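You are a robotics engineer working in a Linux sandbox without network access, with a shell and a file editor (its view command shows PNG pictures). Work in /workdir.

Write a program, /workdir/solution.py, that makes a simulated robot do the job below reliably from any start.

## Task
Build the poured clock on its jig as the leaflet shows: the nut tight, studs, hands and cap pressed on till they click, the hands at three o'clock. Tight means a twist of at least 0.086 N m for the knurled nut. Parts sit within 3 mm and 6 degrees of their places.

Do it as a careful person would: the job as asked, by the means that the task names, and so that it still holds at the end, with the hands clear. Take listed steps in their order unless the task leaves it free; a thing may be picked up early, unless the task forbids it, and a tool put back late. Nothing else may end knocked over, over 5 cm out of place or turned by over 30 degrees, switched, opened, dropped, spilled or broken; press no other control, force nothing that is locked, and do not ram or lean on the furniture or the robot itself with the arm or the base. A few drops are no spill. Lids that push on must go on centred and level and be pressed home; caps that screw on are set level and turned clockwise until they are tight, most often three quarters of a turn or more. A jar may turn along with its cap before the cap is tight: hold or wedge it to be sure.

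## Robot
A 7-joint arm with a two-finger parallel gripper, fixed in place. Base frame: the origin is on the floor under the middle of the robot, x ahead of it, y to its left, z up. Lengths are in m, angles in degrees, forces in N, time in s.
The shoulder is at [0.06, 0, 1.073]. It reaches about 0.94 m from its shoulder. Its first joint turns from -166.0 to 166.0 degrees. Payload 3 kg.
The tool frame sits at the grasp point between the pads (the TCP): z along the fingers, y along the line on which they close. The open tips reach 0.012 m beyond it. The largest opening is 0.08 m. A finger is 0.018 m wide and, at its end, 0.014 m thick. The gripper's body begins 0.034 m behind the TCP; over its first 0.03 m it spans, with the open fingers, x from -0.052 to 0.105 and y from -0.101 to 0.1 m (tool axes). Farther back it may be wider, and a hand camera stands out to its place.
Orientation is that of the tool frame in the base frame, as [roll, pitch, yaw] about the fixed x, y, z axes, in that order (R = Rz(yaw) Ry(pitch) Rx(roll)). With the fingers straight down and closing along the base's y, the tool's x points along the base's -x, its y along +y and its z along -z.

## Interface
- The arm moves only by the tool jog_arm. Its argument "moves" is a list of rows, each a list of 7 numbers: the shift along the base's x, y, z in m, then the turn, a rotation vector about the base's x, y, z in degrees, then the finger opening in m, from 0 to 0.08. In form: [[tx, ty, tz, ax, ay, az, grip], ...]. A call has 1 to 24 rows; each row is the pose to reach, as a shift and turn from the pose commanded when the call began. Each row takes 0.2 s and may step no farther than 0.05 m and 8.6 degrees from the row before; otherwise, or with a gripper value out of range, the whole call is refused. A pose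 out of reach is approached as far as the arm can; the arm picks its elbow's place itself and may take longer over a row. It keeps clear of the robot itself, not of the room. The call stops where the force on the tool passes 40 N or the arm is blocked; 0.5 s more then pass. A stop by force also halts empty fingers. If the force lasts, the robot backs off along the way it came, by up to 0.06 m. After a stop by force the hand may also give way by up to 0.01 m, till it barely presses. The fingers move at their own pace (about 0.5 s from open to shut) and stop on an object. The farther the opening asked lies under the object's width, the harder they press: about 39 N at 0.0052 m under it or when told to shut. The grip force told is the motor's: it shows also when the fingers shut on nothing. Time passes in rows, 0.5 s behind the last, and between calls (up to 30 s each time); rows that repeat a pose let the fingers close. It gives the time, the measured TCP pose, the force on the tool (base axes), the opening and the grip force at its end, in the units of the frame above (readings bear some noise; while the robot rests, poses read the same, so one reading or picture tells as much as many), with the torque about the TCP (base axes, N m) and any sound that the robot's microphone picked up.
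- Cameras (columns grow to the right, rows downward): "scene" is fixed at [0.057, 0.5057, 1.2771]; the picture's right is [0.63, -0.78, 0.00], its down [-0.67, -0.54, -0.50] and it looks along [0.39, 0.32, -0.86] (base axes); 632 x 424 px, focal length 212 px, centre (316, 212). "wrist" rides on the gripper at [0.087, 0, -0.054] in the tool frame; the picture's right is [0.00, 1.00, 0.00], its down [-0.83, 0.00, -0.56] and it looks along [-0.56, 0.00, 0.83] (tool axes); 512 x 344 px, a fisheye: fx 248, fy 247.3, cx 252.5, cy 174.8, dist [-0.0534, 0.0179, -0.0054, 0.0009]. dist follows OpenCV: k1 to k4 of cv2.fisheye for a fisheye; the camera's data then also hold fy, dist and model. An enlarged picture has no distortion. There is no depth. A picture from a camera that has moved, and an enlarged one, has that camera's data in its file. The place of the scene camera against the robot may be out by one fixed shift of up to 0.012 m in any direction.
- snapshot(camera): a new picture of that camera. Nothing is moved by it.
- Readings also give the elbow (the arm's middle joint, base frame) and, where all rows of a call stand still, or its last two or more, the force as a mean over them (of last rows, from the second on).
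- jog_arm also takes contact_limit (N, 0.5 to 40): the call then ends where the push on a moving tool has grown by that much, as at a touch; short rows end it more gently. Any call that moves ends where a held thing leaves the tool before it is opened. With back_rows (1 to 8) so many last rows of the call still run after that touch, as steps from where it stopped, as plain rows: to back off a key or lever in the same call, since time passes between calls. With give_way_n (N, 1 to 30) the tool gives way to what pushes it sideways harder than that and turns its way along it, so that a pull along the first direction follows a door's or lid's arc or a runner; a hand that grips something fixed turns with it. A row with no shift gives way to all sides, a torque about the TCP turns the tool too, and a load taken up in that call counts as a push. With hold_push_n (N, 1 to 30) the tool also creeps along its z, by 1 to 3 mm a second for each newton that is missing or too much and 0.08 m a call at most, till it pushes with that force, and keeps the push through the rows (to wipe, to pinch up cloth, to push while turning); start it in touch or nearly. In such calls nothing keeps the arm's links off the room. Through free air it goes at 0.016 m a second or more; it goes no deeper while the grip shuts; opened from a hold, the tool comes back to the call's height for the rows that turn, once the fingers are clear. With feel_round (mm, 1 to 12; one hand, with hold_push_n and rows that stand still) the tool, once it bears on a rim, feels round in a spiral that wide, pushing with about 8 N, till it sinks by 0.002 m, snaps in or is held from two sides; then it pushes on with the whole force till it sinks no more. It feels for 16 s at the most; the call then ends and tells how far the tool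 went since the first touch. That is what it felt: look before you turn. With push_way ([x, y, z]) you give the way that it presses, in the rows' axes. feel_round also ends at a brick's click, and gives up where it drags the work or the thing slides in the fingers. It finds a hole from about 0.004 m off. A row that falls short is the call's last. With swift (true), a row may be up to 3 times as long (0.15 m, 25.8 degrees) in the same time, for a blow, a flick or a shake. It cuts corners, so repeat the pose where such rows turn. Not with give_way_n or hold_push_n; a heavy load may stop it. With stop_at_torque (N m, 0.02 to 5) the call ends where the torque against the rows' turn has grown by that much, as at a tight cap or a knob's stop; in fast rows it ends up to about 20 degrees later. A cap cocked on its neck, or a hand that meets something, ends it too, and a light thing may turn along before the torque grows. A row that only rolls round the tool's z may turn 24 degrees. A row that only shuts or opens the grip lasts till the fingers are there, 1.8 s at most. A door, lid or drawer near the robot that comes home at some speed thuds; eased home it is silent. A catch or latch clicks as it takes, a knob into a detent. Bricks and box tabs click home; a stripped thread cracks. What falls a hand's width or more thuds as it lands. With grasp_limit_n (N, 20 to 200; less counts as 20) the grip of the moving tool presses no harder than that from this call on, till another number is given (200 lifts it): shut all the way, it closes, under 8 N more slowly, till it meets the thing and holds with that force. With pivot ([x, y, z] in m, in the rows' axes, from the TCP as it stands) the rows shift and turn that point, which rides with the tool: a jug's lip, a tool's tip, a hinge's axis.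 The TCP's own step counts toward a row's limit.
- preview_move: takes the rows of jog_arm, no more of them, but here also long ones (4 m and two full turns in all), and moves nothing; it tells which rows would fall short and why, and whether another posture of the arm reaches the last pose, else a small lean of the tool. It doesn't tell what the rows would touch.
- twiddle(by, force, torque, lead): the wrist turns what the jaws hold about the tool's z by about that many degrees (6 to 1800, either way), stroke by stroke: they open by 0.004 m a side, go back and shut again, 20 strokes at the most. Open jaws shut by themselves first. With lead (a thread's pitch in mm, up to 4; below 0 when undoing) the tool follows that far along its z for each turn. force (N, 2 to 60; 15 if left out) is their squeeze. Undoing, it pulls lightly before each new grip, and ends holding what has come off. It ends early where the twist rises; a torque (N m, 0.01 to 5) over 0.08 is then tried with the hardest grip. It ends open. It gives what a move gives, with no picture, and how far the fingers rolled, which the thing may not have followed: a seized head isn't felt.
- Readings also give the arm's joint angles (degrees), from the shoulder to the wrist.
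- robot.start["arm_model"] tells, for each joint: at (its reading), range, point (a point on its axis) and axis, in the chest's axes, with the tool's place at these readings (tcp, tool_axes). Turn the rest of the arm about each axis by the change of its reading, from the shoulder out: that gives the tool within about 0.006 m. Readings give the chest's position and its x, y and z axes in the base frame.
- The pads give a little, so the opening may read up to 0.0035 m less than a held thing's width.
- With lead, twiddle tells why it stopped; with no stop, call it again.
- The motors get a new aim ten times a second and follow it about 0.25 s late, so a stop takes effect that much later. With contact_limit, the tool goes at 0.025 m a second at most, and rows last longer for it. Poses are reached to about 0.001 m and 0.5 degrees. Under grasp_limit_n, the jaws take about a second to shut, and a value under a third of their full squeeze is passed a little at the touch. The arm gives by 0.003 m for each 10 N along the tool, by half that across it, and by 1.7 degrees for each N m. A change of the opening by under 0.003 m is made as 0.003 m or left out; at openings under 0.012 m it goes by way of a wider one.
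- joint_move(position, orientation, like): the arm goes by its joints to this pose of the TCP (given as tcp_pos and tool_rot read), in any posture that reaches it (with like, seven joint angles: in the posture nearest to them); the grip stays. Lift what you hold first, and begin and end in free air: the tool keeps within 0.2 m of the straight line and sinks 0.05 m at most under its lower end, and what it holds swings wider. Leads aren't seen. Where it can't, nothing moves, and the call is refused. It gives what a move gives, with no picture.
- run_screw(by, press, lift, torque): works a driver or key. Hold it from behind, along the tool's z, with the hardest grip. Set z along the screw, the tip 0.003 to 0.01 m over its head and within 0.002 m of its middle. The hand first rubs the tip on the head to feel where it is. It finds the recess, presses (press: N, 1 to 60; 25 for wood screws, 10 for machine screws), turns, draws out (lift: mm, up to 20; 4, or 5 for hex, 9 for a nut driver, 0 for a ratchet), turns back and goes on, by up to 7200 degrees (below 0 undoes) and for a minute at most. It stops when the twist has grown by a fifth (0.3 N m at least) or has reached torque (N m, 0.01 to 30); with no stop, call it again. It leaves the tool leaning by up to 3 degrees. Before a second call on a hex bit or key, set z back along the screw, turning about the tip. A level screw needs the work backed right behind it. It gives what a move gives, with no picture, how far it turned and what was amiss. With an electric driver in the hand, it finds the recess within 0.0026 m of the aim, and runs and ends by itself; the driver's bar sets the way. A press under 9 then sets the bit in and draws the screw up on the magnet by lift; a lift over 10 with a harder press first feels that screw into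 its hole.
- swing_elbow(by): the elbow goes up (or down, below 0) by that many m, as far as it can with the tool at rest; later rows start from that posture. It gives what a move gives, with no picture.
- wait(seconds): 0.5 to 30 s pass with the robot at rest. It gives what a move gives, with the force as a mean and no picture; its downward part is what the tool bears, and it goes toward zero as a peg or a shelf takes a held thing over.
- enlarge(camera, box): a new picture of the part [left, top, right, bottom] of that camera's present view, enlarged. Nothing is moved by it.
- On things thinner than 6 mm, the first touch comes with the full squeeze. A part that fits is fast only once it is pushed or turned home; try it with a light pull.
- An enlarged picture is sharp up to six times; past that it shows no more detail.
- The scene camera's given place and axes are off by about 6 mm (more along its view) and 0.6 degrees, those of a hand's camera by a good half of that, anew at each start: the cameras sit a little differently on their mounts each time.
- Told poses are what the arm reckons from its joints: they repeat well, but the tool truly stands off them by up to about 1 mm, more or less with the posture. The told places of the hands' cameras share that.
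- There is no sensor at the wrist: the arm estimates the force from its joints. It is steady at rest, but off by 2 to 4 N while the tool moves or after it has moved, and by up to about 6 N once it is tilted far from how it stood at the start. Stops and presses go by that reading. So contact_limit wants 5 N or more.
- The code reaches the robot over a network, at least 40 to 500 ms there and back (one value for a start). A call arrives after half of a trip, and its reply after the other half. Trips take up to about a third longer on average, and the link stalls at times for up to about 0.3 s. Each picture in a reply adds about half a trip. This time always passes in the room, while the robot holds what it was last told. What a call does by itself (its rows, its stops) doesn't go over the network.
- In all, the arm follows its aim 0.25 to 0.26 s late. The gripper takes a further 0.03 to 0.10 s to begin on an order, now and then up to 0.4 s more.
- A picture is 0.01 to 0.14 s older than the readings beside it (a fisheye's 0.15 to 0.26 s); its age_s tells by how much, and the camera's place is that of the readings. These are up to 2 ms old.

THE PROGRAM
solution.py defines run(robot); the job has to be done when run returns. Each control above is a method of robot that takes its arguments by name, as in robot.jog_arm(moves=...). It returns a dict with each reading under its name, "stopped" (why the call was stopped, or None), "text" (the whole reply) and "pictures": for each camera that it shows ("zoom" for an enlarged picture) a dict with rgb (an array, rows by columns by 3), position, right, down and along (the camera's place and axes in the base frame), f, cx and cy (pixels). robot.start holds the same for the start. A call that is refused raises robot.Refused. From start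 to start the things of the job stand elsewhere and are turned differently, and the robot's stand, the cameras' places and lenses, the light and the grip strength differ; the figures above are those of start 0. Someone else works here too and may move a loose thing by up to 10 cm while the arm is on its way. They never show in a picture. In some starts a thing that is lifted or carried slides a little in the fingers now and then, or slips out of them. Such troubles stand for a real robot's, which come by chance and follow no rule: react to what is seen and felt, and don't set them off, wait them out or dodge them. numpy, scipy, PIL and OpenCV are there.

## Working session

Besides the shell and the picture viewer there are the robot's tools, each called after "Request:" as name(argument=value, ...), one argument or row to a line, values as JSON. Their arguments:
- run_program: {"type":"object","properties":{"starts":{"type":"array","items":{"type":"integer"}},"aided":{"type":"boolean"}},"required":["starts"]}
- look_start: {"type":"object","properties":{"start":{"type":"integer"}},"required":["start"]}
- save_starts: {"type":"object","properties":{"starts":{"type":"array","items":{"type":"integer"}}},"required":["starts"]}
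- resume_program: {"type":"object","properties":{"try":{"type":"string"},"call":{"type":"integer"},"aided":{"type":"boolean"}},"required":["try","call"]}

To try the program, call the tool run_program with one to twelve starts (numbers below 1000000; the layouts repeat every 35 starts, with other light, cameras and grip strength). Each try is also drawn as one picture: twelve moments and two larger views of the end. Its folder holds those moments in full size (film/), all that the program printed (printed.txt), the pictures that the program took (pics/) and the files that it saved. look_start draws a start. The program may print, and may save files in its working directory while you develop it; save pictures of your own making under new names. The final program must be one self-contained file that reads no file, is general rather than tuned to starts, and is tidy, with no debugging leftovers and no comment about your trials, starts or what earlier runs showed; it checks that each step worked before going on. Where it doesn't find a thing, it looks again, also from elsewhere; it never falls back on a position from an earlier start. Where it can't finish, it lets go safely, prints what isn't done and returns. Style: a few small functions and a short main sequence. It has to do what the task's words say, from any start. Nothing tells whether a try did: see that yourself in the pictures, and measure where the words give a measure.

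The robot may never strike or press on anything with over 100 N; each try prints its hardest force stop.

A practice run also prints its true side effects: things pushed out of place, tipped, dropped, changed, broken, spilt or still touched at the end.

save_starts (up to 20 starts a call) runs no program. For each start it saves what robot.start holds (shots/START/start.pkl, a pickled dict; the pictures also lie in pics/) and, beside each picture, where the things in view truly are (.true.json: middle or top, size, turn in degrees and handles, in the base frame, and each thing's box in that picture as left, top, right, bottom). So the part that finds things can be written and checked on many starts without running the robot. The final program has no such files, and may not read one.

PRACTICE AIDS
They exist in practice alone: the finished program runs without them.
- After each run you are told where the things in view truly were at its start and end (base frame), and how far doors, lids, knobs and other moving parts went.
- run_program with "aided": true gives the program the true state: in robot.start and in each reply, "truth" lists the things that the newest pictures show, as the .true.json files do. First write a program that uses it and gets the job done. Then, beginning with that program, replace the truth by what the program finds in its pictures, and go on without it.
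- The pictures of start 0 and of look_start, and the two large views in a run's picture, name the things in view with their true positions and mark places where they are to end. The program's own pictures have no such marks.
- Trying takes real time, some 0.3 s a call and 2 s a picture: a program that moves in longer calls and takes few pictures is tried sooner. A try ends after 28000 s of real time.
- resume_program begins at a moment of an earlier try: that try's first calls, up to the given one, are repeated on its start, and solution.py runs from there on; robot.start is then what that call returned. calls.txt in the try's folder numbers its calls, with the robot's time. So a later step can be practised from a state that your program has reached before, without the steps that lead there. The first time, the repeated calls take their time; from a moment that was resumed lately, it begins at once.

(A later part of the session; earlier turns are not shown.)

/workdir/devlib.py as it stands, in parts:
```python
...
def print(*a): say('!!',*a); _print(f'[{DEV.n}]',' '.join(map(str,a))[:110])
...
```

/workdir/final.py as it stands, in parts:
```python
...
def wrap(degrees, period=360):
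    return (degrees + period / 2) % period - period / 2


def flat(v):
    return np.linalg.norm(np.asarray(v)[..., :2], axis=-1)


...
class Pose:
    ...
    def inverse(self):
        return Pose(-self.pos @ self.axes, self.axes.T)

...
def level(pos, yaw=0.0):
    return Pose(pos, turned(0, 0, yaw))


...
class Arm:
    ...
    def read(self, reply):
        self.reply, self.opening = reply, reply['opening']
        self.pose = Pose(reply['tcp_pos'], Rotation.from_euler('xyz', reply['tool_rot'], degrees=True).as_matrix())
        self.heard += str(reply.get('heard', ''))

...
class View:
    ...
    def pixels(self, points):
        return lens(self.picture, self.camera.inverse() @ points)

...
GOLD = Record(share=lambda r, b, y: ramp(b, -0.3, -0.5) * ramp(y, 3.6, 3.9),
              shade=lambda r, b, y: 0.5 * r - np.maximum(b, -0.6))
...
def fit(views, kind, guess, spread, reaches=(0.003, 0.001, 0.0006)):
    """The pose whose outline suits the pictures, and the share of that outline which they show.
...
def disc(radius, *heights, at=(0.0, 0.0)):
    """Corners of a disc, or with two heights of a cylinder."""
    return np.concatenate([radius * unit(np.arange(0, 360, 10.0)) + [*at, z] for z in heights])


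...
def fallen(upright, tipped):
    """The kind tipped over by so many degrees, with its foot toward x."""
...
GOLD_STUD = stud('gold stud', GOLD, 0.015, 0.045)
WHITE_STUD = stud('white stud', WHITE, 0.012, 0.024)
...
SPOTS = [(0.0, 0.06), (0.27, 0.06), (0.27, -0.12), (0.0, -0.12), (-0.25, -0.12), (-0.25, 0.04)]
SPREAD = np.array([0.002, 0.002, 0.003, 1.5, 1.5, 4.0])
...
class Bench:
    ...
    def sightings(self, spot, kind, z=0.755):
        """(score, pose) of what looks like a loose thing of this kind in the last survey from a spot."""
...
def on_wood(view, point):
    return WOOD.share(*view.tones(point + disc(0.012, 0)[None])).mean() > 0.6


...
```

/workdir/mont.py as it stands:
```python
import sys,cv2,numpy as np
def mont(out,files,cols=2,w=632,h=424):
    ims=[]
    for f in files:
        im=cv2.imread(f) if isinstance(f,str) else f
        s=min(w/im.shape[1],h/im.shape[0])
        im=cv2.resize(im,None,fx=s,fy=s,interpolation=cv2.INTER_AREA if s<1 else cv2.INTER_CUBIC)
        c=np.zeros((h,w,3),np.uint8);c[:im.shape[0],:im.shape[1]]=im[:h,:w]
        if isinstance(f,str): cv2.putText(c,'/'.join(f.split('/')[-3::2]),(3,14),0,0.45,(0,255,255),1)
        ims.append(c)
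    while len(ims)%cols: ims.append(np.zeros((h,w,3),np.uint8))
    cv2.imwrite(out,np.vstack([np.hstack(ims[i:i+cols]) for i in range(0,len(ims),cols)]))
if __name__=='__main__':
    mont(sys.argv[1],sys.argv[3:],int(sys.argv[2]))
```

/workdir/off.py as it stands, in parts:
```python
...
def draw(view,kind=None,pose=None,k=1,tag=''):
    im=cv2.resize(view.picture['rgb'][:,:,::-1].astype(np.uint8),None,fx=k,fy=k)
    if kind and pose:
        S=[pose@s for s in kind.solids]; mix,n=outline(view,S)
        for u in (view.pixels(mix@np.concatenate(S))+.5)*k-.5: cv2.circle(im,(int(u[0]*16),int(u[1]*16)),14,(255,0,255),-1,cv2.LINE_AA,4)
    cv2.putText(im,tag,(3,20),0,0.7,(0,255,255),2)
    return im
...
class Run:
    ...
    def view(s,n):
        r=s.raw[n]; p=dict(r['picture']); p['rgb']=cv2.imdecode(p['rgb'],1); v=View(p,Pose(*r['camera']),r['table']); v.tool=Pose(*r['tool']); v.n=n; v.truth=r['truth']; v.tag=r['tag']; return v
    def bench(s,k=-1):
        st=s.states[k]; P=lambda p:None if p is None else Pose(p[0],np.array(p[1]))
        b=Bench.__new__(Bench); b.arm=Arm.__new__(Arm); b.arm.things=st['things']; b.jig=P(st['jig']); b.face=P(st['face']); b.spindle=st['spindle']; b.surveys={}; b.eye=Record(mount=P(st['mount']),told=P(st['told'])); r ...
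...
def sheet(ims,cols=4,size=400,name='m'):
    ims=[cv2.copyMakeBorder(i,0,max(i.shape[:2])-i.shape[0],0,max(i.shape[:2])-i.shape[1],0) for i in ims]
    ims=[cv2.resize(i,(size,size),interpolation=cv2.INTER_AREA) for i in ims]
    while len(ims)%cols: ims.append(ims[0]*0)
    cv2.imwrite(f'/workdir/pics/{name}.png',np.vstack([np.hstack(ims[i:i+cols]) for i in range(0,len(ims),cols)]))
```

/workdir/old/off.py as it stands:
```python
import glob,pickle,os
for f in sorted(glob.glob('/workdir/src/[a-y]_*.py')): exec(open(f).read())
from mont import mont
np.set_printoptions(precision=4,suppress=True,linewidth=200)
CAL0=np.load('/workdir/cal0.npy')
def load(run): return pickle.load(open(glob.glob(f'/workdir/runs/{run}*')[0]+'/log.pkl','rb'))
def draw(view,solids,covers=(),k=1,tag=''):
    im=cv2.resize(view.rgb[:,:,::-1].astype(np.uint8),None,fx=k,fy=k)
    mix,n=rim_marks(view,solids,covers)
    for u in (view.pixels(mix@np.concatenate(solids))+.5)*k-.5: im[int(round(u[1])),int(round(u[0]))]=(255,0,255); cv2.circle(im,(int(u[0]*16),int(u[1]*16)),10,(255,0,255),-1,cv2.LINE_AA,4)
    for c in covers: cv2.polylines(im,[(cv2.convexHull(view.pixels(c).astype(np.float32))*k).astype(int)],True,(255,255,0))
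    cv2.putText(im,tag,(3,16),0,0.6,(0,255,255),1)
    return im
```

```bash
cd /workdir && cat > y1.py <<'E'
exec(open('off.py').read())
R=Run('039_start23'); b=R.bench(2); 
print([ (n,R.raw[n]['tag'][:30]) for n in range(22,38)])
p=b.jig@np.array([0.098,0.022,0.746])
ims=[]
for n in [2,3,4,5,24,25,33,34]:
    v=R.view(n); u=v.pixels(p).astype(int); im=draw(v,tag=str(n)); 
    c=cv2.getRectSubPix(im,(100,100),tuple(map(float,u))); c=cv2.resize(c,(380,380),interpolation=cv2.INTER_CUBIC); cv2.putText(c,str(n),(3,20),0,0.7,(0,255,255),2); ims.append(c)
ims+= [draw(R.view(24)),draw(R.view(25))]
sheet(ims,4,380)
E
python3 y1.py
```

```text
[(22, 'take_aim/lower/carry'), (23, 'spindle_in_nest/seat_movement/'), (24, 'spindle_in_nest/seat_movement/'), (25, 'survey/stud_in_the_way/clear_s'), (26, 'examine/stud_in_the_way/clear_'), (27, 'examine/stud_in_the_way/clear_'), (28, 'free_rack_hole/clear_studs/run'), (29, 'free_rack_hole/clear_studs/run'), (30, 'free_rack_hole/clear_studs/run'), (31, 'grasp/take/carry'), (32, 'take_aim/lower/carry'), (33, 'survey/stud_in_the_way/clear_s'), (34, 'survey/stud_in_the_way/clear_s'), (35, 'examine/stud_in_the_way/clear_'), (36, 'examine/stud_in_the_way/clear_'), (37, 'free_rack_hole/clear_studs/run')]
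```

View /workdir/pics/m.png

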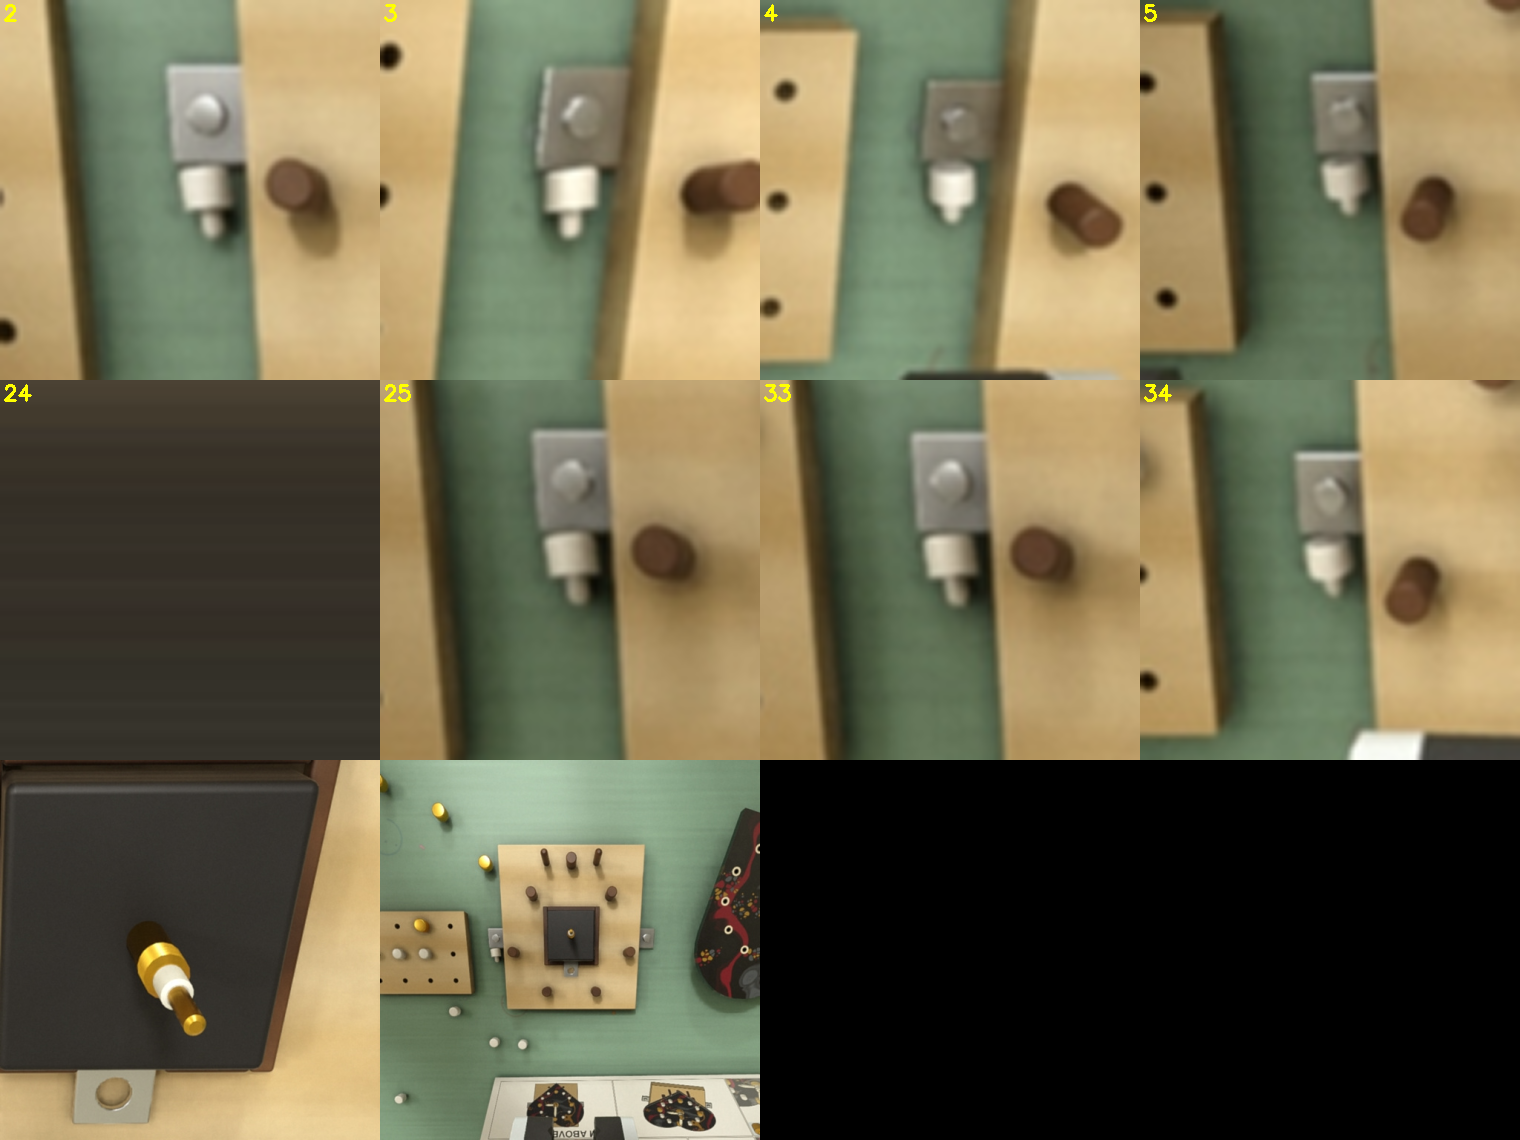

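```bash
cd /workdir && cat > y2.py <<'E'
exec(open('off.py').read())
for name in sorted(os.listdir('runs')):
    if not name.startswith(('039','038')): continue
    R=Run(name); b=R.bench(2); b.fitted=[]
    ns=[n for n in R.raw if R.raw[n]['tag'].startswith('survey/stud_in')][-2:]
    out=[]
    for n,spot in zip(ns,(SPOTS[0],SPOTS[3])):
        b.surveys[spot]=R.view(n)
        for kind in (GOLD_STUD,WHITE_STUD):
            for sc,p in b.sightings(spot,kind):
                q=b.jig.inverse()@p.pos; d=flat(q)
                if 0.03<d<0.16 and not (d>0.11 and on_wood(b.surveys[spot],p.pos)): out.append(f"{kind.name[0]}{sc:.2f}({q[0]*1000:.0f},{q[1]*1000:.0f})")
        out.append('|')
    print(name,' '.join(out))
E
python3 y2.py
```

```text
038_start20 w0.50(-97,-6) w0.49(98,-5) w0.48(-98,5) w0.47(98,6) w0.34(-5,42) w0.27(4,43) | w0.50(-97,-10) w0.50(-97,1) w0.45(98,2) w0.43(98,-11) w0.38(4,44) w0.36(-6,44) |
038_start21 w0.45(-97,6) w0.44(-92,-6) w0.43(99,7) w0.42(99,-6) w0.41(91,7) w0.41(91,-6) w0.35(-5,42) w0.34(6,41) | w0.49(-97,1) w0.49(-97,-11) w0.43(97,-10) w0.42(97,1) w0.37(-6,43) w0.33(4,44) |
038_start22 
038_start23 w0.47(-98,7) w0.45(-98,-5) w0.44(97,7) w0.43(91,-5) w0.42(98,-5) w0.28(-6,41) w0.27(6,40) | w0.48(-97,1) w0.47(94,3) w0.47(-97,-9) w0.43(99,-11) w0.37(-5,44) w0.36(5,44) |
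038_start24 g0.43(-109,18) g0.33(-128,-45) w0.49(97,6) w0.47(97,-6) w0.42(-146,-64) w0.41(-5,42) w0.38(5,42) w0.29(-135,-7) w0.29(-134,-6) w0.29(-136,-6) w0.29(-135,-6) w0.29(-134,-5) w0.29(-136,-6) w0.29(-136,-5) w0.28(-91,-6) | g0.39(-128,-47) g0.38(-108,16) g0.24(-156,-26) w0.47(97,2) w0.46(97,-11) w0.37(-5,44) w0.36(5,44) w0.32(-136,-7) |
038_start25 w0.49(98,7) w0.46(98,-5) w0.45(-98,-4) w0.44(-98,8) w0.38(-5,42) w0.36(5,42) | w0.53(-96,2) w0.50(98,1) w0.49(99,-11) w0.48(-96,-10) w0.31(-5,44) w0.25(5,44) |
038_start26 g0.35(-134,27) w0.46(-97,6) w0.46(99,6) w0.45(-96,-5) w0.44(99,-7) w0.41(92,-7) w0.36(6,42) w0.35(-6,42) | g0.32(-131,25) w0.47(-96,1) w0.46(-95,-10) w0.46(95,2) w0.45(100,-10) w0.37(7,43) w0.35(-3,43) |
038_start27 g0.79(93,16) g0.75(110,-30) w0.46(-97,8) w0.46(-91,-5) w0.43(99,-4) w0.40(100,3) w0.40(91,-4) w0.38(6,42) w0.37(-5,43) | g0.77(93,16) g0.72(110,-30) w0.45(-91,-4) w0.45(-97,8) w0.41(99,-5) w0.40(100,3) w0.40(91,-5) w0.38(6,43) w0.38(-5,43) |
038_start28 g0.36(-125,-73) w0.47(98,-7) w0.45(98,4) w0.39(-151,-5) w0.39(-152,-5) w0.39(-153,-5) w0.33(-6,42) w0.32(3,43) w0.30(-148,-37) w0.30(-147,-36) w0.30(-149,-37) w0.30(-149,-36) w0.30(-148,-36) w0.30(-147,-35) w0.30(-147,-34) w0.30(-149,-36) w0.30(-149,-35) w0.30(-148,-34) w0.30(-149,-34) | g0.34(-126,-75) w0.54(97,1) w0.52(97,-10) w0.39(-88,-10) w0.37(-152,-6) w0.32(-6,44) w0.32(4,44) w0.28(-148,-38) w0.28(-147,-38) w0.28(-149,-38) w0.28(-149,-38) w0.28(-148,-37) w0.28(-147,-36) w0.28(-150,-38) w0.28(-149,-37) w0.28(-149,-36) w0.28(-148,-36) w0.28(-150,-36) w0.28(-149,-36) |
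038_start29 w0.45(99,5) w0.44(-95,-6) w0.44(99,-6) w0.43(91,-7) w0.38(3,43) w0.36(-5,44) | w0.54(97,1) w0.51(-97,1) w0.50(98,-11) w0.46(-98,-11) |
038_start30 g0.47(-108,18) g0.33(-144,-36) w0.50(-95,-5) w0.43(98,8) w0.42(98,-5) w0.41(90,-5) w0.40(4,42) w0.37(-139,2) w0.37(-140,2) w0.37(-140,3) w0.37(-141,3) w0.37(-140,4) w0.37(-140,4) w0.37(-6,42) w0.34(-150,33) w0.25(-147,-26) w0.25(-146,-26) w0.25(-148,-26) w0.25(-148,-26) | g0.46(-108,16) g0.38(-144,-40) w0.43(97,1) w0.43(97,-10) w0.42(-141,-0) w0.35(-6,44) w0.33(4,43) w0.24(-147,-29) w0.24(-146,-29) |
038_start31 w0.51(-96,-6) w0.47(99,-7) w0.43(99,6) w0.35(-4,43) w0.34(3,42) w0.34(-97,6) | w0.53(96,1) w0.49(-98,-12) w0.49(-98,-0) w0.48(97,-12) w0.29(-5,44) w0.29(2,44) |
039_start22 w0.54(97,-4) w0.41(97,6) w0.38(-97,-4) | w0.56(97,1) w0.52(97,-10) w0.47(-98,2) w0.42(-98,-9) w0.32(-5,45) |
039_start23 g0.47(-158,24) w0.51(97,18) w0.44(-98,8) w0.42(-98,-4) w0.42(98,-5) w0.42(91,-5) w0.31(-6,42) w0.30(6,41) w0.29(91,7) | w0.55(97,15) w0.45(-97,-11) w0.45(-96,1) w0.41(97,-11) w0.36(6,43) w0.36(-5,43) w0.31(93,2) |
039_start32 g0.32(-128,41) w0.48(99,-5) w0.46(-92,-5) w0.39(-98,6) w0.34(-4,42) w0.34(5,42) | g0.32(-126,37) w0.53(97,0) w0.52(-96,0) w0.51(-96,-11) w0.47(98,-10) w0.35(6,44) w0.32(-3,43) |
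039_start33 g0.30(-135,-70) g0.29(-93,-18) w0.48(98,-4) w0.34(-6,42) w0.32(-156,21) w0.32(-155,21) w0.32(-155,22) w0.32(5,42) w0.27(-127,-33) w0.27(-125,-31) w0.27(-128,-32) w0.27(-128,-31) w0.27(-127,-30) w0.21(-135,-3) w0.21(-134,-2) w0.21(-136,-2) | g0.28(-134,-72) g0.27(-93,-21) w0.57(97,1) w0.52(97,-10) w0.30(5,44) w0.29(-5,45) w0.26(-126,-35) w0.26(-125,-34) w0.26(-125,-33) w0.26(-127,-34) w0.26(-126,-33) w0.26(-125,-33) w0.26(-125,-32) w0.26(-127,-33) w0.26(-127,-33) w0.26(-126,-32) w0.26(-127,-32) |
039_start34 w0.48(-97,-7) w0.46(98,5) w0.44(98,-7) w0.41(92,-8) w0.35(-5,42) w0.30(5,42) | w0.53(-97,0) w0.51(97,1) w0.48(97,-12) w0.47(-97,-11) w0.30(-4,44) |
039_start35 g0.47(-127,-11) w0.52(98,8) w0.52(98,-5) w0.51(-96,-4) w0.26(-6,42) w0.25(5,41) | g0.51(-126,-14) w0.45(-97,1) w0.43(93,3) w0.43(93,-12) w0.39(-97,-11) w0.38(-7,44) w0.36(5,43) |
039_start36 g0.54(-101,-35) w0.70(-150,20) w0.54(-137,-38) w0.54(-137,-37) w0.46(-137,-9) w0.46(-137,-8) w0.46(-137,-8) w0.42(100,4) w0.41(98,-7) w0.40(-113,40) w0.39(-124,23) w0.38(91,-7) w0.38(90,4) w0.36(-116,22) w0.31(-6,42) w0.30(5,42) | g0.55(-102,-38) w0.57(-138,-40) w0.57(-137,-39) w0.45(-137,-10) w0.45(-137,-10) w0.43(98,-11) w0.41(99,1) w0.40(-113,38) w0.36(-7,43) w0.34(-148,16) w0.34(6,43) w0.32(-125,21) w0.32(-116,18) |
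039_start44 g0.40(-109,0) g0.28(-147,-55) w0.55(98,-5) w0.51(98,6) w0.47(-92,-5) w0.39(-6,42) w0.35(4,42) w0.33(-140,-16) w0.33(-142,-16) w0.33(-141,-15) w0.25(-150,12) w0.25(-152,14) w0.25(-151,15) | g0.45(-108,-3) g0.37(-146,-57) w0.46(93,2) w0.46(98,-11) w0.37(-6,43) w0.34(-140,-18) w0.34(-141,-18) w0.34(-141,-17) w0.34(-140,-16) w0.34(-142,-17) w0.34(-141,-16) w0.34(5,43) w0.27(-150,10) w0.27(-149,11) w0.27(-151,11) w0.27(-150,12) w0.27(-149,12) w0.27(-152,11) w0.27(-151,12) |
039_start56 w0.48(-97,8) w0.48(-97,-4) w0.47(98,-4) w0.43(98,6) w0.38(-5,43) w0.31(5,43) | w0.54(98,1) w0.52(-97,2) w0.51(98,-10) w0.50(-97,-10) w0.35(6,45) |
039_start59 g0.29(-108,18) g0.28(-128,-45) w0.46(98,-6) w0.35(-4,43) w0.32(-146,-63) w0.28(5,44) w0.27(-135,-6) | g0.27(-127,-48) g0.27(-108,16) w0.53(98,2) w0.51(98,-11) w0.34(6,44) w0.32(-5,45) w0.28(-133,-9) w0.28(-135,-10) w0.28(-136,-9) w0.28(-134,-8) |
039_start61 g0.43(-134,27) w0.52(-97,-5) w0.50(97,-6) w0.43(97,6) w0.36(-5,42) w0.35(-97,6) w0.31(4,43) | g0.42(-134,25) w0.51(-98,1) w0.51(-97,-11) w0.46(97,-11) w0.44(92,2) w0.35(-5,43) w0.34(5,43) |
039_start62 w0.51(-96,-5) w0.38(98,-4) w0.36(-5,43) w0.35(-97,6) w0.35(98,7) w0.33(4,43) | w0.55(96,2) w0.52(97,-10) w0.50(-98,2) w0.48(-98,-10) w0.28(3,45) |
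```

```bash
cd /workdir && cat > y3.py <<'E'
exec(open('off.py').read())
R=Run('039_start36')
pairs=[(198,199),(203,204),(205,206),(210,211),(212,213),(228,229),(237,238),(193,194)]
ims=[]
for prof in ([(0.006,0.0045),(0.002,0.0063)],[(0.006,0.0045),(0.004,0.006),(0.0015,0.0068)],[(0.006,0.0045),(0.002,0.007)],[(0.006,0.0045),(0.0025,0.0066)],[(0.006,0.0045),(0.0042,0.0062),(0.0015,0.0072)]):
    C=kind('cap',GOLD,[np.concatenate([disc(0.006,-0.0045)]+[disc(r,z) for r,z in prof])],grips=[]); F=fallen(C,90)
    print(prof)
    for pr in pairs:
        views=[R.view(n) for n in pr]
        p=[f for f in R.fits if f['views']==list(pr)][0]; pos=np.array(p['pose'][0])
        t=time.time()
        res=[fit(views,F,level(pos,y),SPREAD*[1,1,1,1,1,3],(0.003,0.002,0.001,0.0006)) for y in range(0,360,30)]
        res.sort(key=lambda r:-r[1]); up=fit(views,C,level(pos,0),SPREAD)
        o=[r for r in res if abs(wrap(r[0].yaw-res[0][0].yaw))>40][0]
        print('  ',pr,f'best {res[0][1]:.2f} yaw {res[0][0].yaw:.0f} z {res[0][0].pos[2]:.4f} | other {o[1]:.2f} yaw {o[0].yaw:.0f} | upright {up[1]:.2f}  {time.time()-t:.1f}s')
E
python3 y3.py
```

```text
[(0.006, 0.0045), (0.002, 0.0063)]
   (198, 199) best 0.91 yaw -134 z 0.7455 | other 0.85 yaw 44 | upright 0.48  0.5s
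   (203, 204) best 0.81 yaw 115 z 0.7464 | other 0.63 yaw -146 | upright 0.45  0.5s
   (205, 206) best 0.84 yaw 115 z 0.7457 | other 0.66 yaw -63 | upright 0.51  0.3s
   (210, 211) best 0.82 yaw 19 z 0.7453 | other 0.79 yaw -165 | upright 0.60  0.5s
   (212, 213) best 0.81 yaw 15 z 0.7443 | other 0.78 yaw -166 | upright 0.63  0.5s
   (228, 229) best 0.77 yaw 102 z 0.7900 | other 0.73 yaw -78 | upright 0.65  0.5s
   (237, 238) best 0.81 yaw -52 z 0.7910 | other 0.81 yaw 129 | upright 0.49  0.4s
   (193, 194) best 0.57 yaw -172 z 0.7623 | other 0.56 yaw -94 | upright 0.97  0.3s
[(0.006, 0.0045), (0.004, 0.006), (0.0015, 0.0068)]
   (198, 199) best 0.87 yaw -134 z 0.7454 | other 0.76 yaw 140 | upright 0.48  0.4s
   (203, 204) best 0.89 yaw 118 z 0.7462 | other 0.64 yaw -64 | upright 0.45  0.4s
   (205, 206) best 0.94 yaw 117 z 0.7455 | other 0.71 yaw -64 | upright 0.51  0.4s
   (210, 211) best 0.93 yaw 16 z 0.7449 | other 0.80 yaw -167 | upright 0.60  0.5s
   (212, 213) best 0.98 yaw 16 z 0.7444 | other 0.82 yaw -160 | upright 0.63  0.5s
   (228, 229) best 0.91 yaw 102 z 0.7900 | other 0.77 yaw -75 | upright 0.65  0.4s
   (237, 238) best 0.88 yaw -50 z 0.7906 | other 0.78 yaw 127 | upright 0.49  0.4s
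   (193, 194) best 0.64 yaw -174 z 0.7624 | other 0.63 yaw -91 | upright 0.97  0.4s
[(0.006, 0.0045), (0.002, 0.007)]
   (198, 199) best 0.91 yaw -134 z 0.7453 | other 0.77 yaw 44 | upright 0.48  0.4s
   (203, 204) best 0.89 yaw 116 z 0.7456 | other 0.60 yaw -146 | upright 0.45  0.5s
   (205, 206) best 0.90 yaw 116 z 0.7451 | other 0.62 yaw -60 | upright 0.51  0.4s
   (210, 211) best 0.95 yaw 15 z 0.7448 | other 0.70 yaw -168 | upright 0.60  0.4s
   (212, 213) best 0.97 yaw 18 z 0.7445 | other 0.73 yaw -160 | upright 0.63  0.4s
   (228, 229) best 0.94 yaw 102 z 0.7900 | other 0.76 yaw -75 | upright 0.65  0.4s
   (237, 238) best 0.89 yaw -52 z 0.7907 | other 0.74 yaw 131 | upright 0.49  0.4s
   (193, 194) best 0.61 yaw -92 z 0.7628 | other 0.60 yaw -175 | upright 0.97  0.4s
[(0.006, 0.0045), (0.0025, 0.0066)]
   (198, 199) best 0.92 yaw -134 z 0.7453 | other 0.78 yaw 44 | upright 0.48  0.4s
   (203, 204) best 0.89 yaw 118 z 0.7461 | other 0.63 yaw -64 | upright 0.45  0.4s
   (205, 206) best 0.96 yaw 117 z 0.7456 | other 0.65 yaw -64 | upright 0.51  0.4s
   (210, 211) best 0.95 yaw 19 z 0.7453 | other 0.72 yaw -159 | upright 0.60  0.4s
   (212, 213) best 0.98 yaw 16 z 0.7445 | other 0.74 yaw -160 | upright 0.63  0.4s
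   (228, 229) best 0.85 yaw 101 z 0.7904 | other 0.77 yaw -78 | upright 0.65  0.4s
   (237, 238) best 0.88 yaw -52 z 0.7908 | other 0.74 yaw 127 | upright 0.49  0.4s
   (193, 194) best 0.61 yaw -93 z 0.7626 | other 0.61 yaw -174 | upright 0.97  0.4s
[(0.006, 0.0045), (0.0042, 0.0062), (0.0015, 0.0072)]
   (198, 199) best 0.85 yaw -134 z 0.7453 | other 0.73 yaw 44 | upright 0.48  0.4s
   (203, 204) best 0.88 yaw 116 z 0.7454 | other 0.62 yaw -61 | upright 0.45  0.5s
   (205, 206) best 0.89 yaw 117 z 0.7449 | other 0.62 yaw -68 | upright 0.51  0.4s
   (210, 211) best 0.96 yaw 15 z 0.7447 | other 0.77 yaw -159 | upright 0.60  0.4s
   (212, 213) best 0.99 yaw 15 z 0.7443 | other 0.79 yaw -160 | upright 0.63  0.4s
   (228, 229) best 0.98 yaw 103 z 0.7898 | other 0.82 yaw -76 | upright 0.65  0.5s
   (237, 238) best 0.89 yaw -52 z 0.7906 | other 0.78 yaw 127 | upright 0.49  0.5s
   (193, 194) best 0.67 yaw -89 z 0.7622 | other 0.62 yaw -175 | upright 0.97  0.5s
```

```bash
cd /workdir && for d in runs/03[4-9]_*; do s=$(grep -h '!!' $d/log.txt | sed 's/^\[\([0-9]*\)[^!]*!! /\1 /' | cut -c1-42 | tr '\n' ';' | cut -c1-230); [ -n "$s" ] && echo "${d#runs/} $s"; done
```

```text
035_start7 670 crown: (skip the search);696 crown: the minute hand does not click;707 crown: it slipped out of the fingers;795 crown: no minute hand was found;890 crown: no minute hand was found;891 Stopped at the minute hand: crown fail;
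037_start35 670 set_hand: it is not in the fingers;745 set_hand: the fingers met something;814 set_hand: the fingers met something;867 set_hand: the fingers met something;942 set_hand: the fingers met something;944 Stopped at the minute hand:
037_start36 104 clear_studs: the rack shows no free ho;121 clear_studs: the rack shows no free ho;138 clear_studs: the rack shows no free ho;155 clear_studs: the rack shows no free ho;168 clear_studs: the rack shows no free ho;169 Stopped at 
037_start38 619 set_cap: it slipped out of the fingers;
037_start39 73 seat_movement: it is not down in the ne;126 seat_movement: it did not find its way;138 seat_movement: it is no longer where i;147 seat_movement: it is no longer where i;156 seat_movement: it is no longer where i;157 Stopped at 
037_start44 441 set_stud: it is no longer where it was;538 set_stud: no white stud was found;633 set_stud: no white stud was found;740 set_stud: no white stud was found;867 set_stud: no white stud was found;1002 set_stud: no white stud was fo
037_start48 145 put_washer: it slipped out of the fing;227 put_washer: it slipped out of the fing;640 set_hand: it slipped out of the finger;678 set_hand: it slipped out of the finger;
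037_start86 165 put_washer: it does not lie on its sea;
038_start20 548 set_hand: it slipped out of the finger;
038_start21 657 set_stud: no white stud was found;764 set_stud: no white stud was found;863 set_stud: no white stud was found;966 set_stud: no white stud was found;1073 set_stud: no white stud was found;1074 Stopped at the stud at 11: set_stu
038_start22 59 seat_movement: it is not down in the ne;178 seat_movement: no movement was found;311 seat_movement: it is not down in the n;397 seat_movement: it is not down in the n;482 seat_movement: it is no longer where i;484 Stopped at th
038_start23 146 clear_studs: the arm did not get where;184 lay_face: the arm did not get where it;192 lay_face: the arm did not get where it;200 lay_face: the arm did not get where it;208 lay_face: the arm did not get where it;216 lay_face: t
038_start24 337 set_stud: it is no longer where it was;457 set_stud: it slipped out of the finger;668 set_stud: no white stud was found;767 set_stud: no white stud was found;866 set_stud: no white stud was found;977 set_stud: no white stud wa
038_start25 167 clear_studs: the fingers met something;
038_start26 528 set_stud: no white stud was found;639 set_stud: no white stud was found;766 set_stud: no white stud was found;897 set_stud: no white stud was found;1020 set_stud: no white stud was found;1021 Stopped at the stud at 11: set_stu
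038_start27 147 clear_studs: the fingers met something;165 clear_studs: the fingers met something;184 clear_studs: the fingers met something;202 clear_studs: the fingers met something;220 clear_studs: the fingers met something;222 Stopped at 
038_start28 247 tighten_nut: it does not get tight;449 set_stud: it slipped out of the finger;
038_start29 482 set_stud: it is no longer where it was;
038_start30 361 set_stud: it slipped out of the finger;494 set_stud: it is no longer where it was;
038_start31 83 clear_studs: it is no longer where it w;403 set_stud: it slipped out of the finger;419 set_stud: it slipped out of the finger;692 set_cap: it slipped out of the fingers;
039_start23 639 set_stud: no white stud was found;747 set_stud: no white stud was found;863 set_stud: no white stud was found;999 set_stud: no white stud was found;1143 set_stud: no white stud was found;1144 Stopped at the stud at 11: set_stu
039_start33 395 set_stud: it is no longer where it was;
039_start34 271 tighten_nut: it does not get tight;388 set_stud: it slipped out of the finger;400 set_stud: it is no longer where it was;689 set_stud: it slipped out of the finger;
039_start36 46 seat_movement: it is not in the fingers;348 set_stud: it is no longer where it was;701 set_cap: it slipped out of the fingers;785 set_cap: the cap does not sit as it sh;839 set_cap: the cap does not sit as it sh;852 set_cap: it
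039_start56 284 set_stud: it slipped out of the finger;585 set_stud: it is no longer where it was;670 set_hand: it slipped out of the finger;
039_start61 432 set_stud: it is no longer where it was;
039_start62 86 clear_studs: it is not in the fingers;382 set_stud: the gold stud does not click;
```

```bash
cd /workdir && cat src/a_base.py | sed -n 95,242p; cat x_drop.py
```

```text
def level(pos, yaw=0.0):
    return Pose(pos, turned(0, 0, yaw))


def tool_axes(yaw, pitch=0.0, roll=0.0):
    """Fingers down with the camera looking along yaw; pitch raises the camera's side."""
    return turned(0, 0, yaw) @ turned(0, 180 + pitch, 0) @ turned(roll, 0, 0)


# ---------------------------------------------------------------- the arm

def attitude(tool):
    """The tool's lean about x and y, and its yaw."""
    axis = np.cross(tool.axes[:, 2], UP)
    lean = axis / (flat(axis) + 1e-12) * np.degrees(np.arctan2(flat(axis), -tool.axes[2, 2]))
    return np.array([lean[0], lean[1], bearing(turned(*-lean) @ tool.axes[:, 1]) - 90])


def wrist_turn(tool):
    """How far the last joint stands from the middle of its range."""
    return wrap(attitude(tool)[2] - bearing(tool.pos - SHOULDER) - 45)


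def overreach(tool):
    flange = tool @ [0, 0, -0.207] - SHOULDER
    outward = flange - tool.axes[:, 2] * (flange @ tool.axes[:, 2])
    return np.linalg.norm(flange - 0.088 * outward / np.linalg.norm(outward)) - REACH


def within_reach(tool, point):
    """The pose, leant toward the shoulder about a point as far as the arm's length calls for."""
    turn = turned(*2 * unit(bearing(point - SHOULDER) - 90))
    for _ in range(20):
        if overreach(tool) > 0:
            tool = Pose(point + turn @ (tool.pos - point), turn @ tool.axes)
    return tool


def clearances(tool, opening, points):
    """How far the points stay from the fingers, their roots, the body, the camera and the wrist."""
    half = opening / 2
    lows = np.array([[-0.009], [-0.012], [-0.024], [-0.054], [-0.06]])
    highs = np.array([[0.009, half + 0.014, TIPS], [0.012, half + 0.028, -0.008], [0.024, 0.102, -0.035],
                      [0.112, 0.025, -0.042], [0.06, 0.09, -0.1]])
    x, y, z = (tool.inverse() @ points).T
    gaps = [lows - x, x - highs[:, :1], np.abs(y) - highs[:, 1:2], z - highs[:, 2:]]
    return np.max(gaps, axis=0).min(axis=1, initial=1.0)


def path(start, goal, step, unwind=False):
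    """Poses on the straight way; with unwind the tool turns the way that the last joint has room for."""
    first, way = attitude(start), goal.pos - start.pos
    turn = wrap(attitude(goal) - first)
    if unwind:
        swing = wrist_turn(goal) - wrist_turn(start)
        turn[2] = swing + wrap(turn[2] - swing)
    count = int(max(np.linalg.norm(way) / step, np.linalg.norm(turn) / 7.5)) + 1
    states = np.linspace([*start.pos, *first], [*goal.pos, *first + turn], count + 1)[1:]
    return [Pose(state[:3], turned(*state[3:5], 0) @ tool_axes(state[5])) for state in states]


def raised(pose, z):
    return pose + max(z - pose.pos[2], 0) * UP


class Arm:
    """Moves the tool. aim is its commanded pose, pose its measured one; things are clouds of points to avoid."""

    def __init__(self, robot):
        self.robot, self.heard, self.things = robot, '', {}
        self.read(robot.start)
        self.aim, self.grip, self.rests = self.pose, min(self.opening, 0.08), 0

    def read(self, reply):
        self.reply, self.opening = reply, reply['opening']
        self.pose = Pose(reply['tcp_pos'], Rotation.from_euler('xyz', reply['tool_rot'], degrees=True).as_matrix())
        self.heard += str(reply.get('heard', ''))

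    def obstacles(self):
        return np.concatenate([np.zeros((0, 3)), *self.things.values()])

    def is_clear(self, tool, opening=0.08):
        return clearances(tool, opening, self.obstacles()).min() > 0.01

    def follow(self, steps, **options):
        """Runs through (pose, opening) steps; tells whether the last one was reached."""
        for first in range(0, len(steps), 24):
            some = steps[first:first + 24]
            rows = [[*pose.pos - self.aim.pos, *rotvec(pose.axes @ self.aim.axes.T), grip] for pose, grip in some]
            self.read(self.robot.jog_arm(moves=np.array(rows).tolist(), **options))
            self.aim, self.grip = some[-1]
            if self.reply['stopped'] or 'out of reach' in self.reply['text'] or 'hold_push_n' in options:
                self.aim, self.rests = self.pose, 0
                if 'left the tool' in str(self.reply['stopped']):
                    raise Trouble('it slipped out of the fingers')
                return False
        return True

    def move(self, goal, step=0.02, rest=0, **options):
        return self.follow([(pose, self.grip) for pose in path(self.aim, goal, step) + [goal] * rest], **options)

        self.follow([(self.aim, opening)] * 3)

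    def sink(self, goal, limit=7):
        """Goes down to a pose, slowly at the end, and stops at a touch; gives how far over the pose it is then."""
        way = self.aim.pos - goal.pos
        near = goal + way * 0.008 / max(way[2], 0.008)
        poses = path(self.aim, near, 0.005) + path(near, goal, 0.0015)
        self.follow([(pose, self.grip) for pose in poses], contact_limit=limit)
        return self.pose.pos[2] - goal.pos[2]

    def settle(self):
        """Draws the aim toward the pose that is measured in free air, since the two part at each touch."""
        self.rests += 1
        gap = self.aim.inverse() @ self.pose
        self.aim = self.aim.nudged(np.r_[gap.pos, rotvec(gap.axes)] / min(self.rests, 6))

    def rise(self, z=TRAVEL):
        if self.pose.pos[2] < z - 0.005 and self.move(raised(self.aim, z), rest=1):
            self.settle()

    def unwind(self):
        """Rolls the hand to the middle of the last joint's range."""
        roll = np.mean(self.robot.start['arm_model']['range'][6]) - self.reply['joint angles'][6]
        self.follow([(self.aim @ level((0, 0, 0), angle), self.grip) for angle in np.linspace(0, roll, int(abs(roll) / 8) + 2)])

    def straighten(self):
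        """Brings a twisted arm back to a plain posture; the hand has to be high over the table."""
        if abs(self.reply['joint angles'][2]) > 45:
            like = [bearing(self.pose.pos - SHOULDER), 10, 0, 115, 0, 55, -45 - wrist_turn(self.pose)]
            with suppress(self.robot.Refused):
                self.read(self.robot.joint_move(position=self.reply['tcp_pos'], orientation=self.reply['tool_rot'], like=like))
                self.aim, self.rests = self.pose, 0

    def go(self, poses, grip):
        if not self.follow([(pose, grip) for pose in poses + poses[-1:]]):
            raise Trouble('the arm did not get where it was sent')
        self.settle()

    def travel(self, goal, grip=None):
        """Takes the empty hand to a pose by way of a height that clears the things on the table."""
        for z in np.arange(TRAVEL, 1.0, 0.015):
            if all(map(self.is_clear, path(raised(self.aim, z), raised(goal, z), 0.045, True))):
                break
        self.rise(z)
        self.go(path(self.aim, raised(goal, z), 0.045, True) + path(raised(goal, z), goal, 0.02), grip or self.grip)

# ---- drop test: parts are let fall in transit
import random
DROP=Record(todo=None,now=None,rng=None)
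def _ferry_before(b,goal):
    if DROP.todo is None:
        seed=int(abs(b.jig.pos[0]*1e5)+abs(b.jig.pos[1]*1e6)); r=DROP.rng=random.Random(seed)
        DROP.todo=['white stud','white stud','gold stud']+r.choice([['rubber washer'],['brass washer'],['nut'],['brass washer','nut'],['movement','rubber washer']])+r.sample(['hour hand','minute hand','cap'],2)
        say('drops',DROP.todo)
    who=sys._getframe(2).f_code.co_name; stack=[f.name for f in traceback.extract_stack()]
    if who=='lower' and b.held.kind.name in DROP.todo and not b.held.kind.tipped and 'clear_studs' not in stack and b.left_at is None and not DEV.__dict__.get('dropped'):
        DROP.todo.remove(b.held.kind.name); DROP.now=b; DEV.dropped=True
_wrap('ferry',before=_ferry_before)
_persist=persist
def persist(b,step,*d):
    DEV.dropped=False
    try: return _persist(b,step,*d)
    except Trouble as t:
        if step.__name__=='set_stud' or (step.__name__=='crown' and d[0] is not HOUR_HAND): print('GAVE UP',t)
        else: raise
_go=Arm.go
def _go2(s,poses,grip):
    b=DROP.now
    if b is None: return _go(s,poses,grip)
    DROP.now=None; k=DROP.rng.randrange(2,max(len(poses)-1,3)); w=b.held.width+0.005
    steps=[(p,w if k<=i<k+4 else grip) for i,p in enumerate(poses+poses[-1:]*4)]
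    say('DROP',b.held.kind.name,'at',np.round(b.jig.inverse()@poses[k].pos,3),'base',np.round(poses[k].pos,3))
    s.follow(steps); s.follow([(s.aim,grip)]*4); s.settle()
Arm.go=_go2
_find=find
def find(b,kind,goal):
    DEV.lost=getattr(DEV,'lost',0)
    if DEV.lost>=2: DEV.lost=2; raise Trouble('(skipped search)') if DEV.lostkind is kind else None or StopIteration
    return _find(b,kind,goal)
def find(b,kind,goal):
    lost=DEV.__dict__.setdefault('lost',{})
    if lost.get(kind.name,0)>=1: raise Trouble('(skipped search)')
    try: return _find(b,kind,goal)
    except Trouble: lost[kind.name]=1; raise
STEPS[:]=[s for s in STEPS if not(s[1].__name__=='set_stud' and s[2] not in (12,3,1,4,8,10))]
WHITE_STUDS=kind('studs',WHITE,[WHITE_STUD.solids[0]+HOURS[h] for h in (1,4,8,10)])
```

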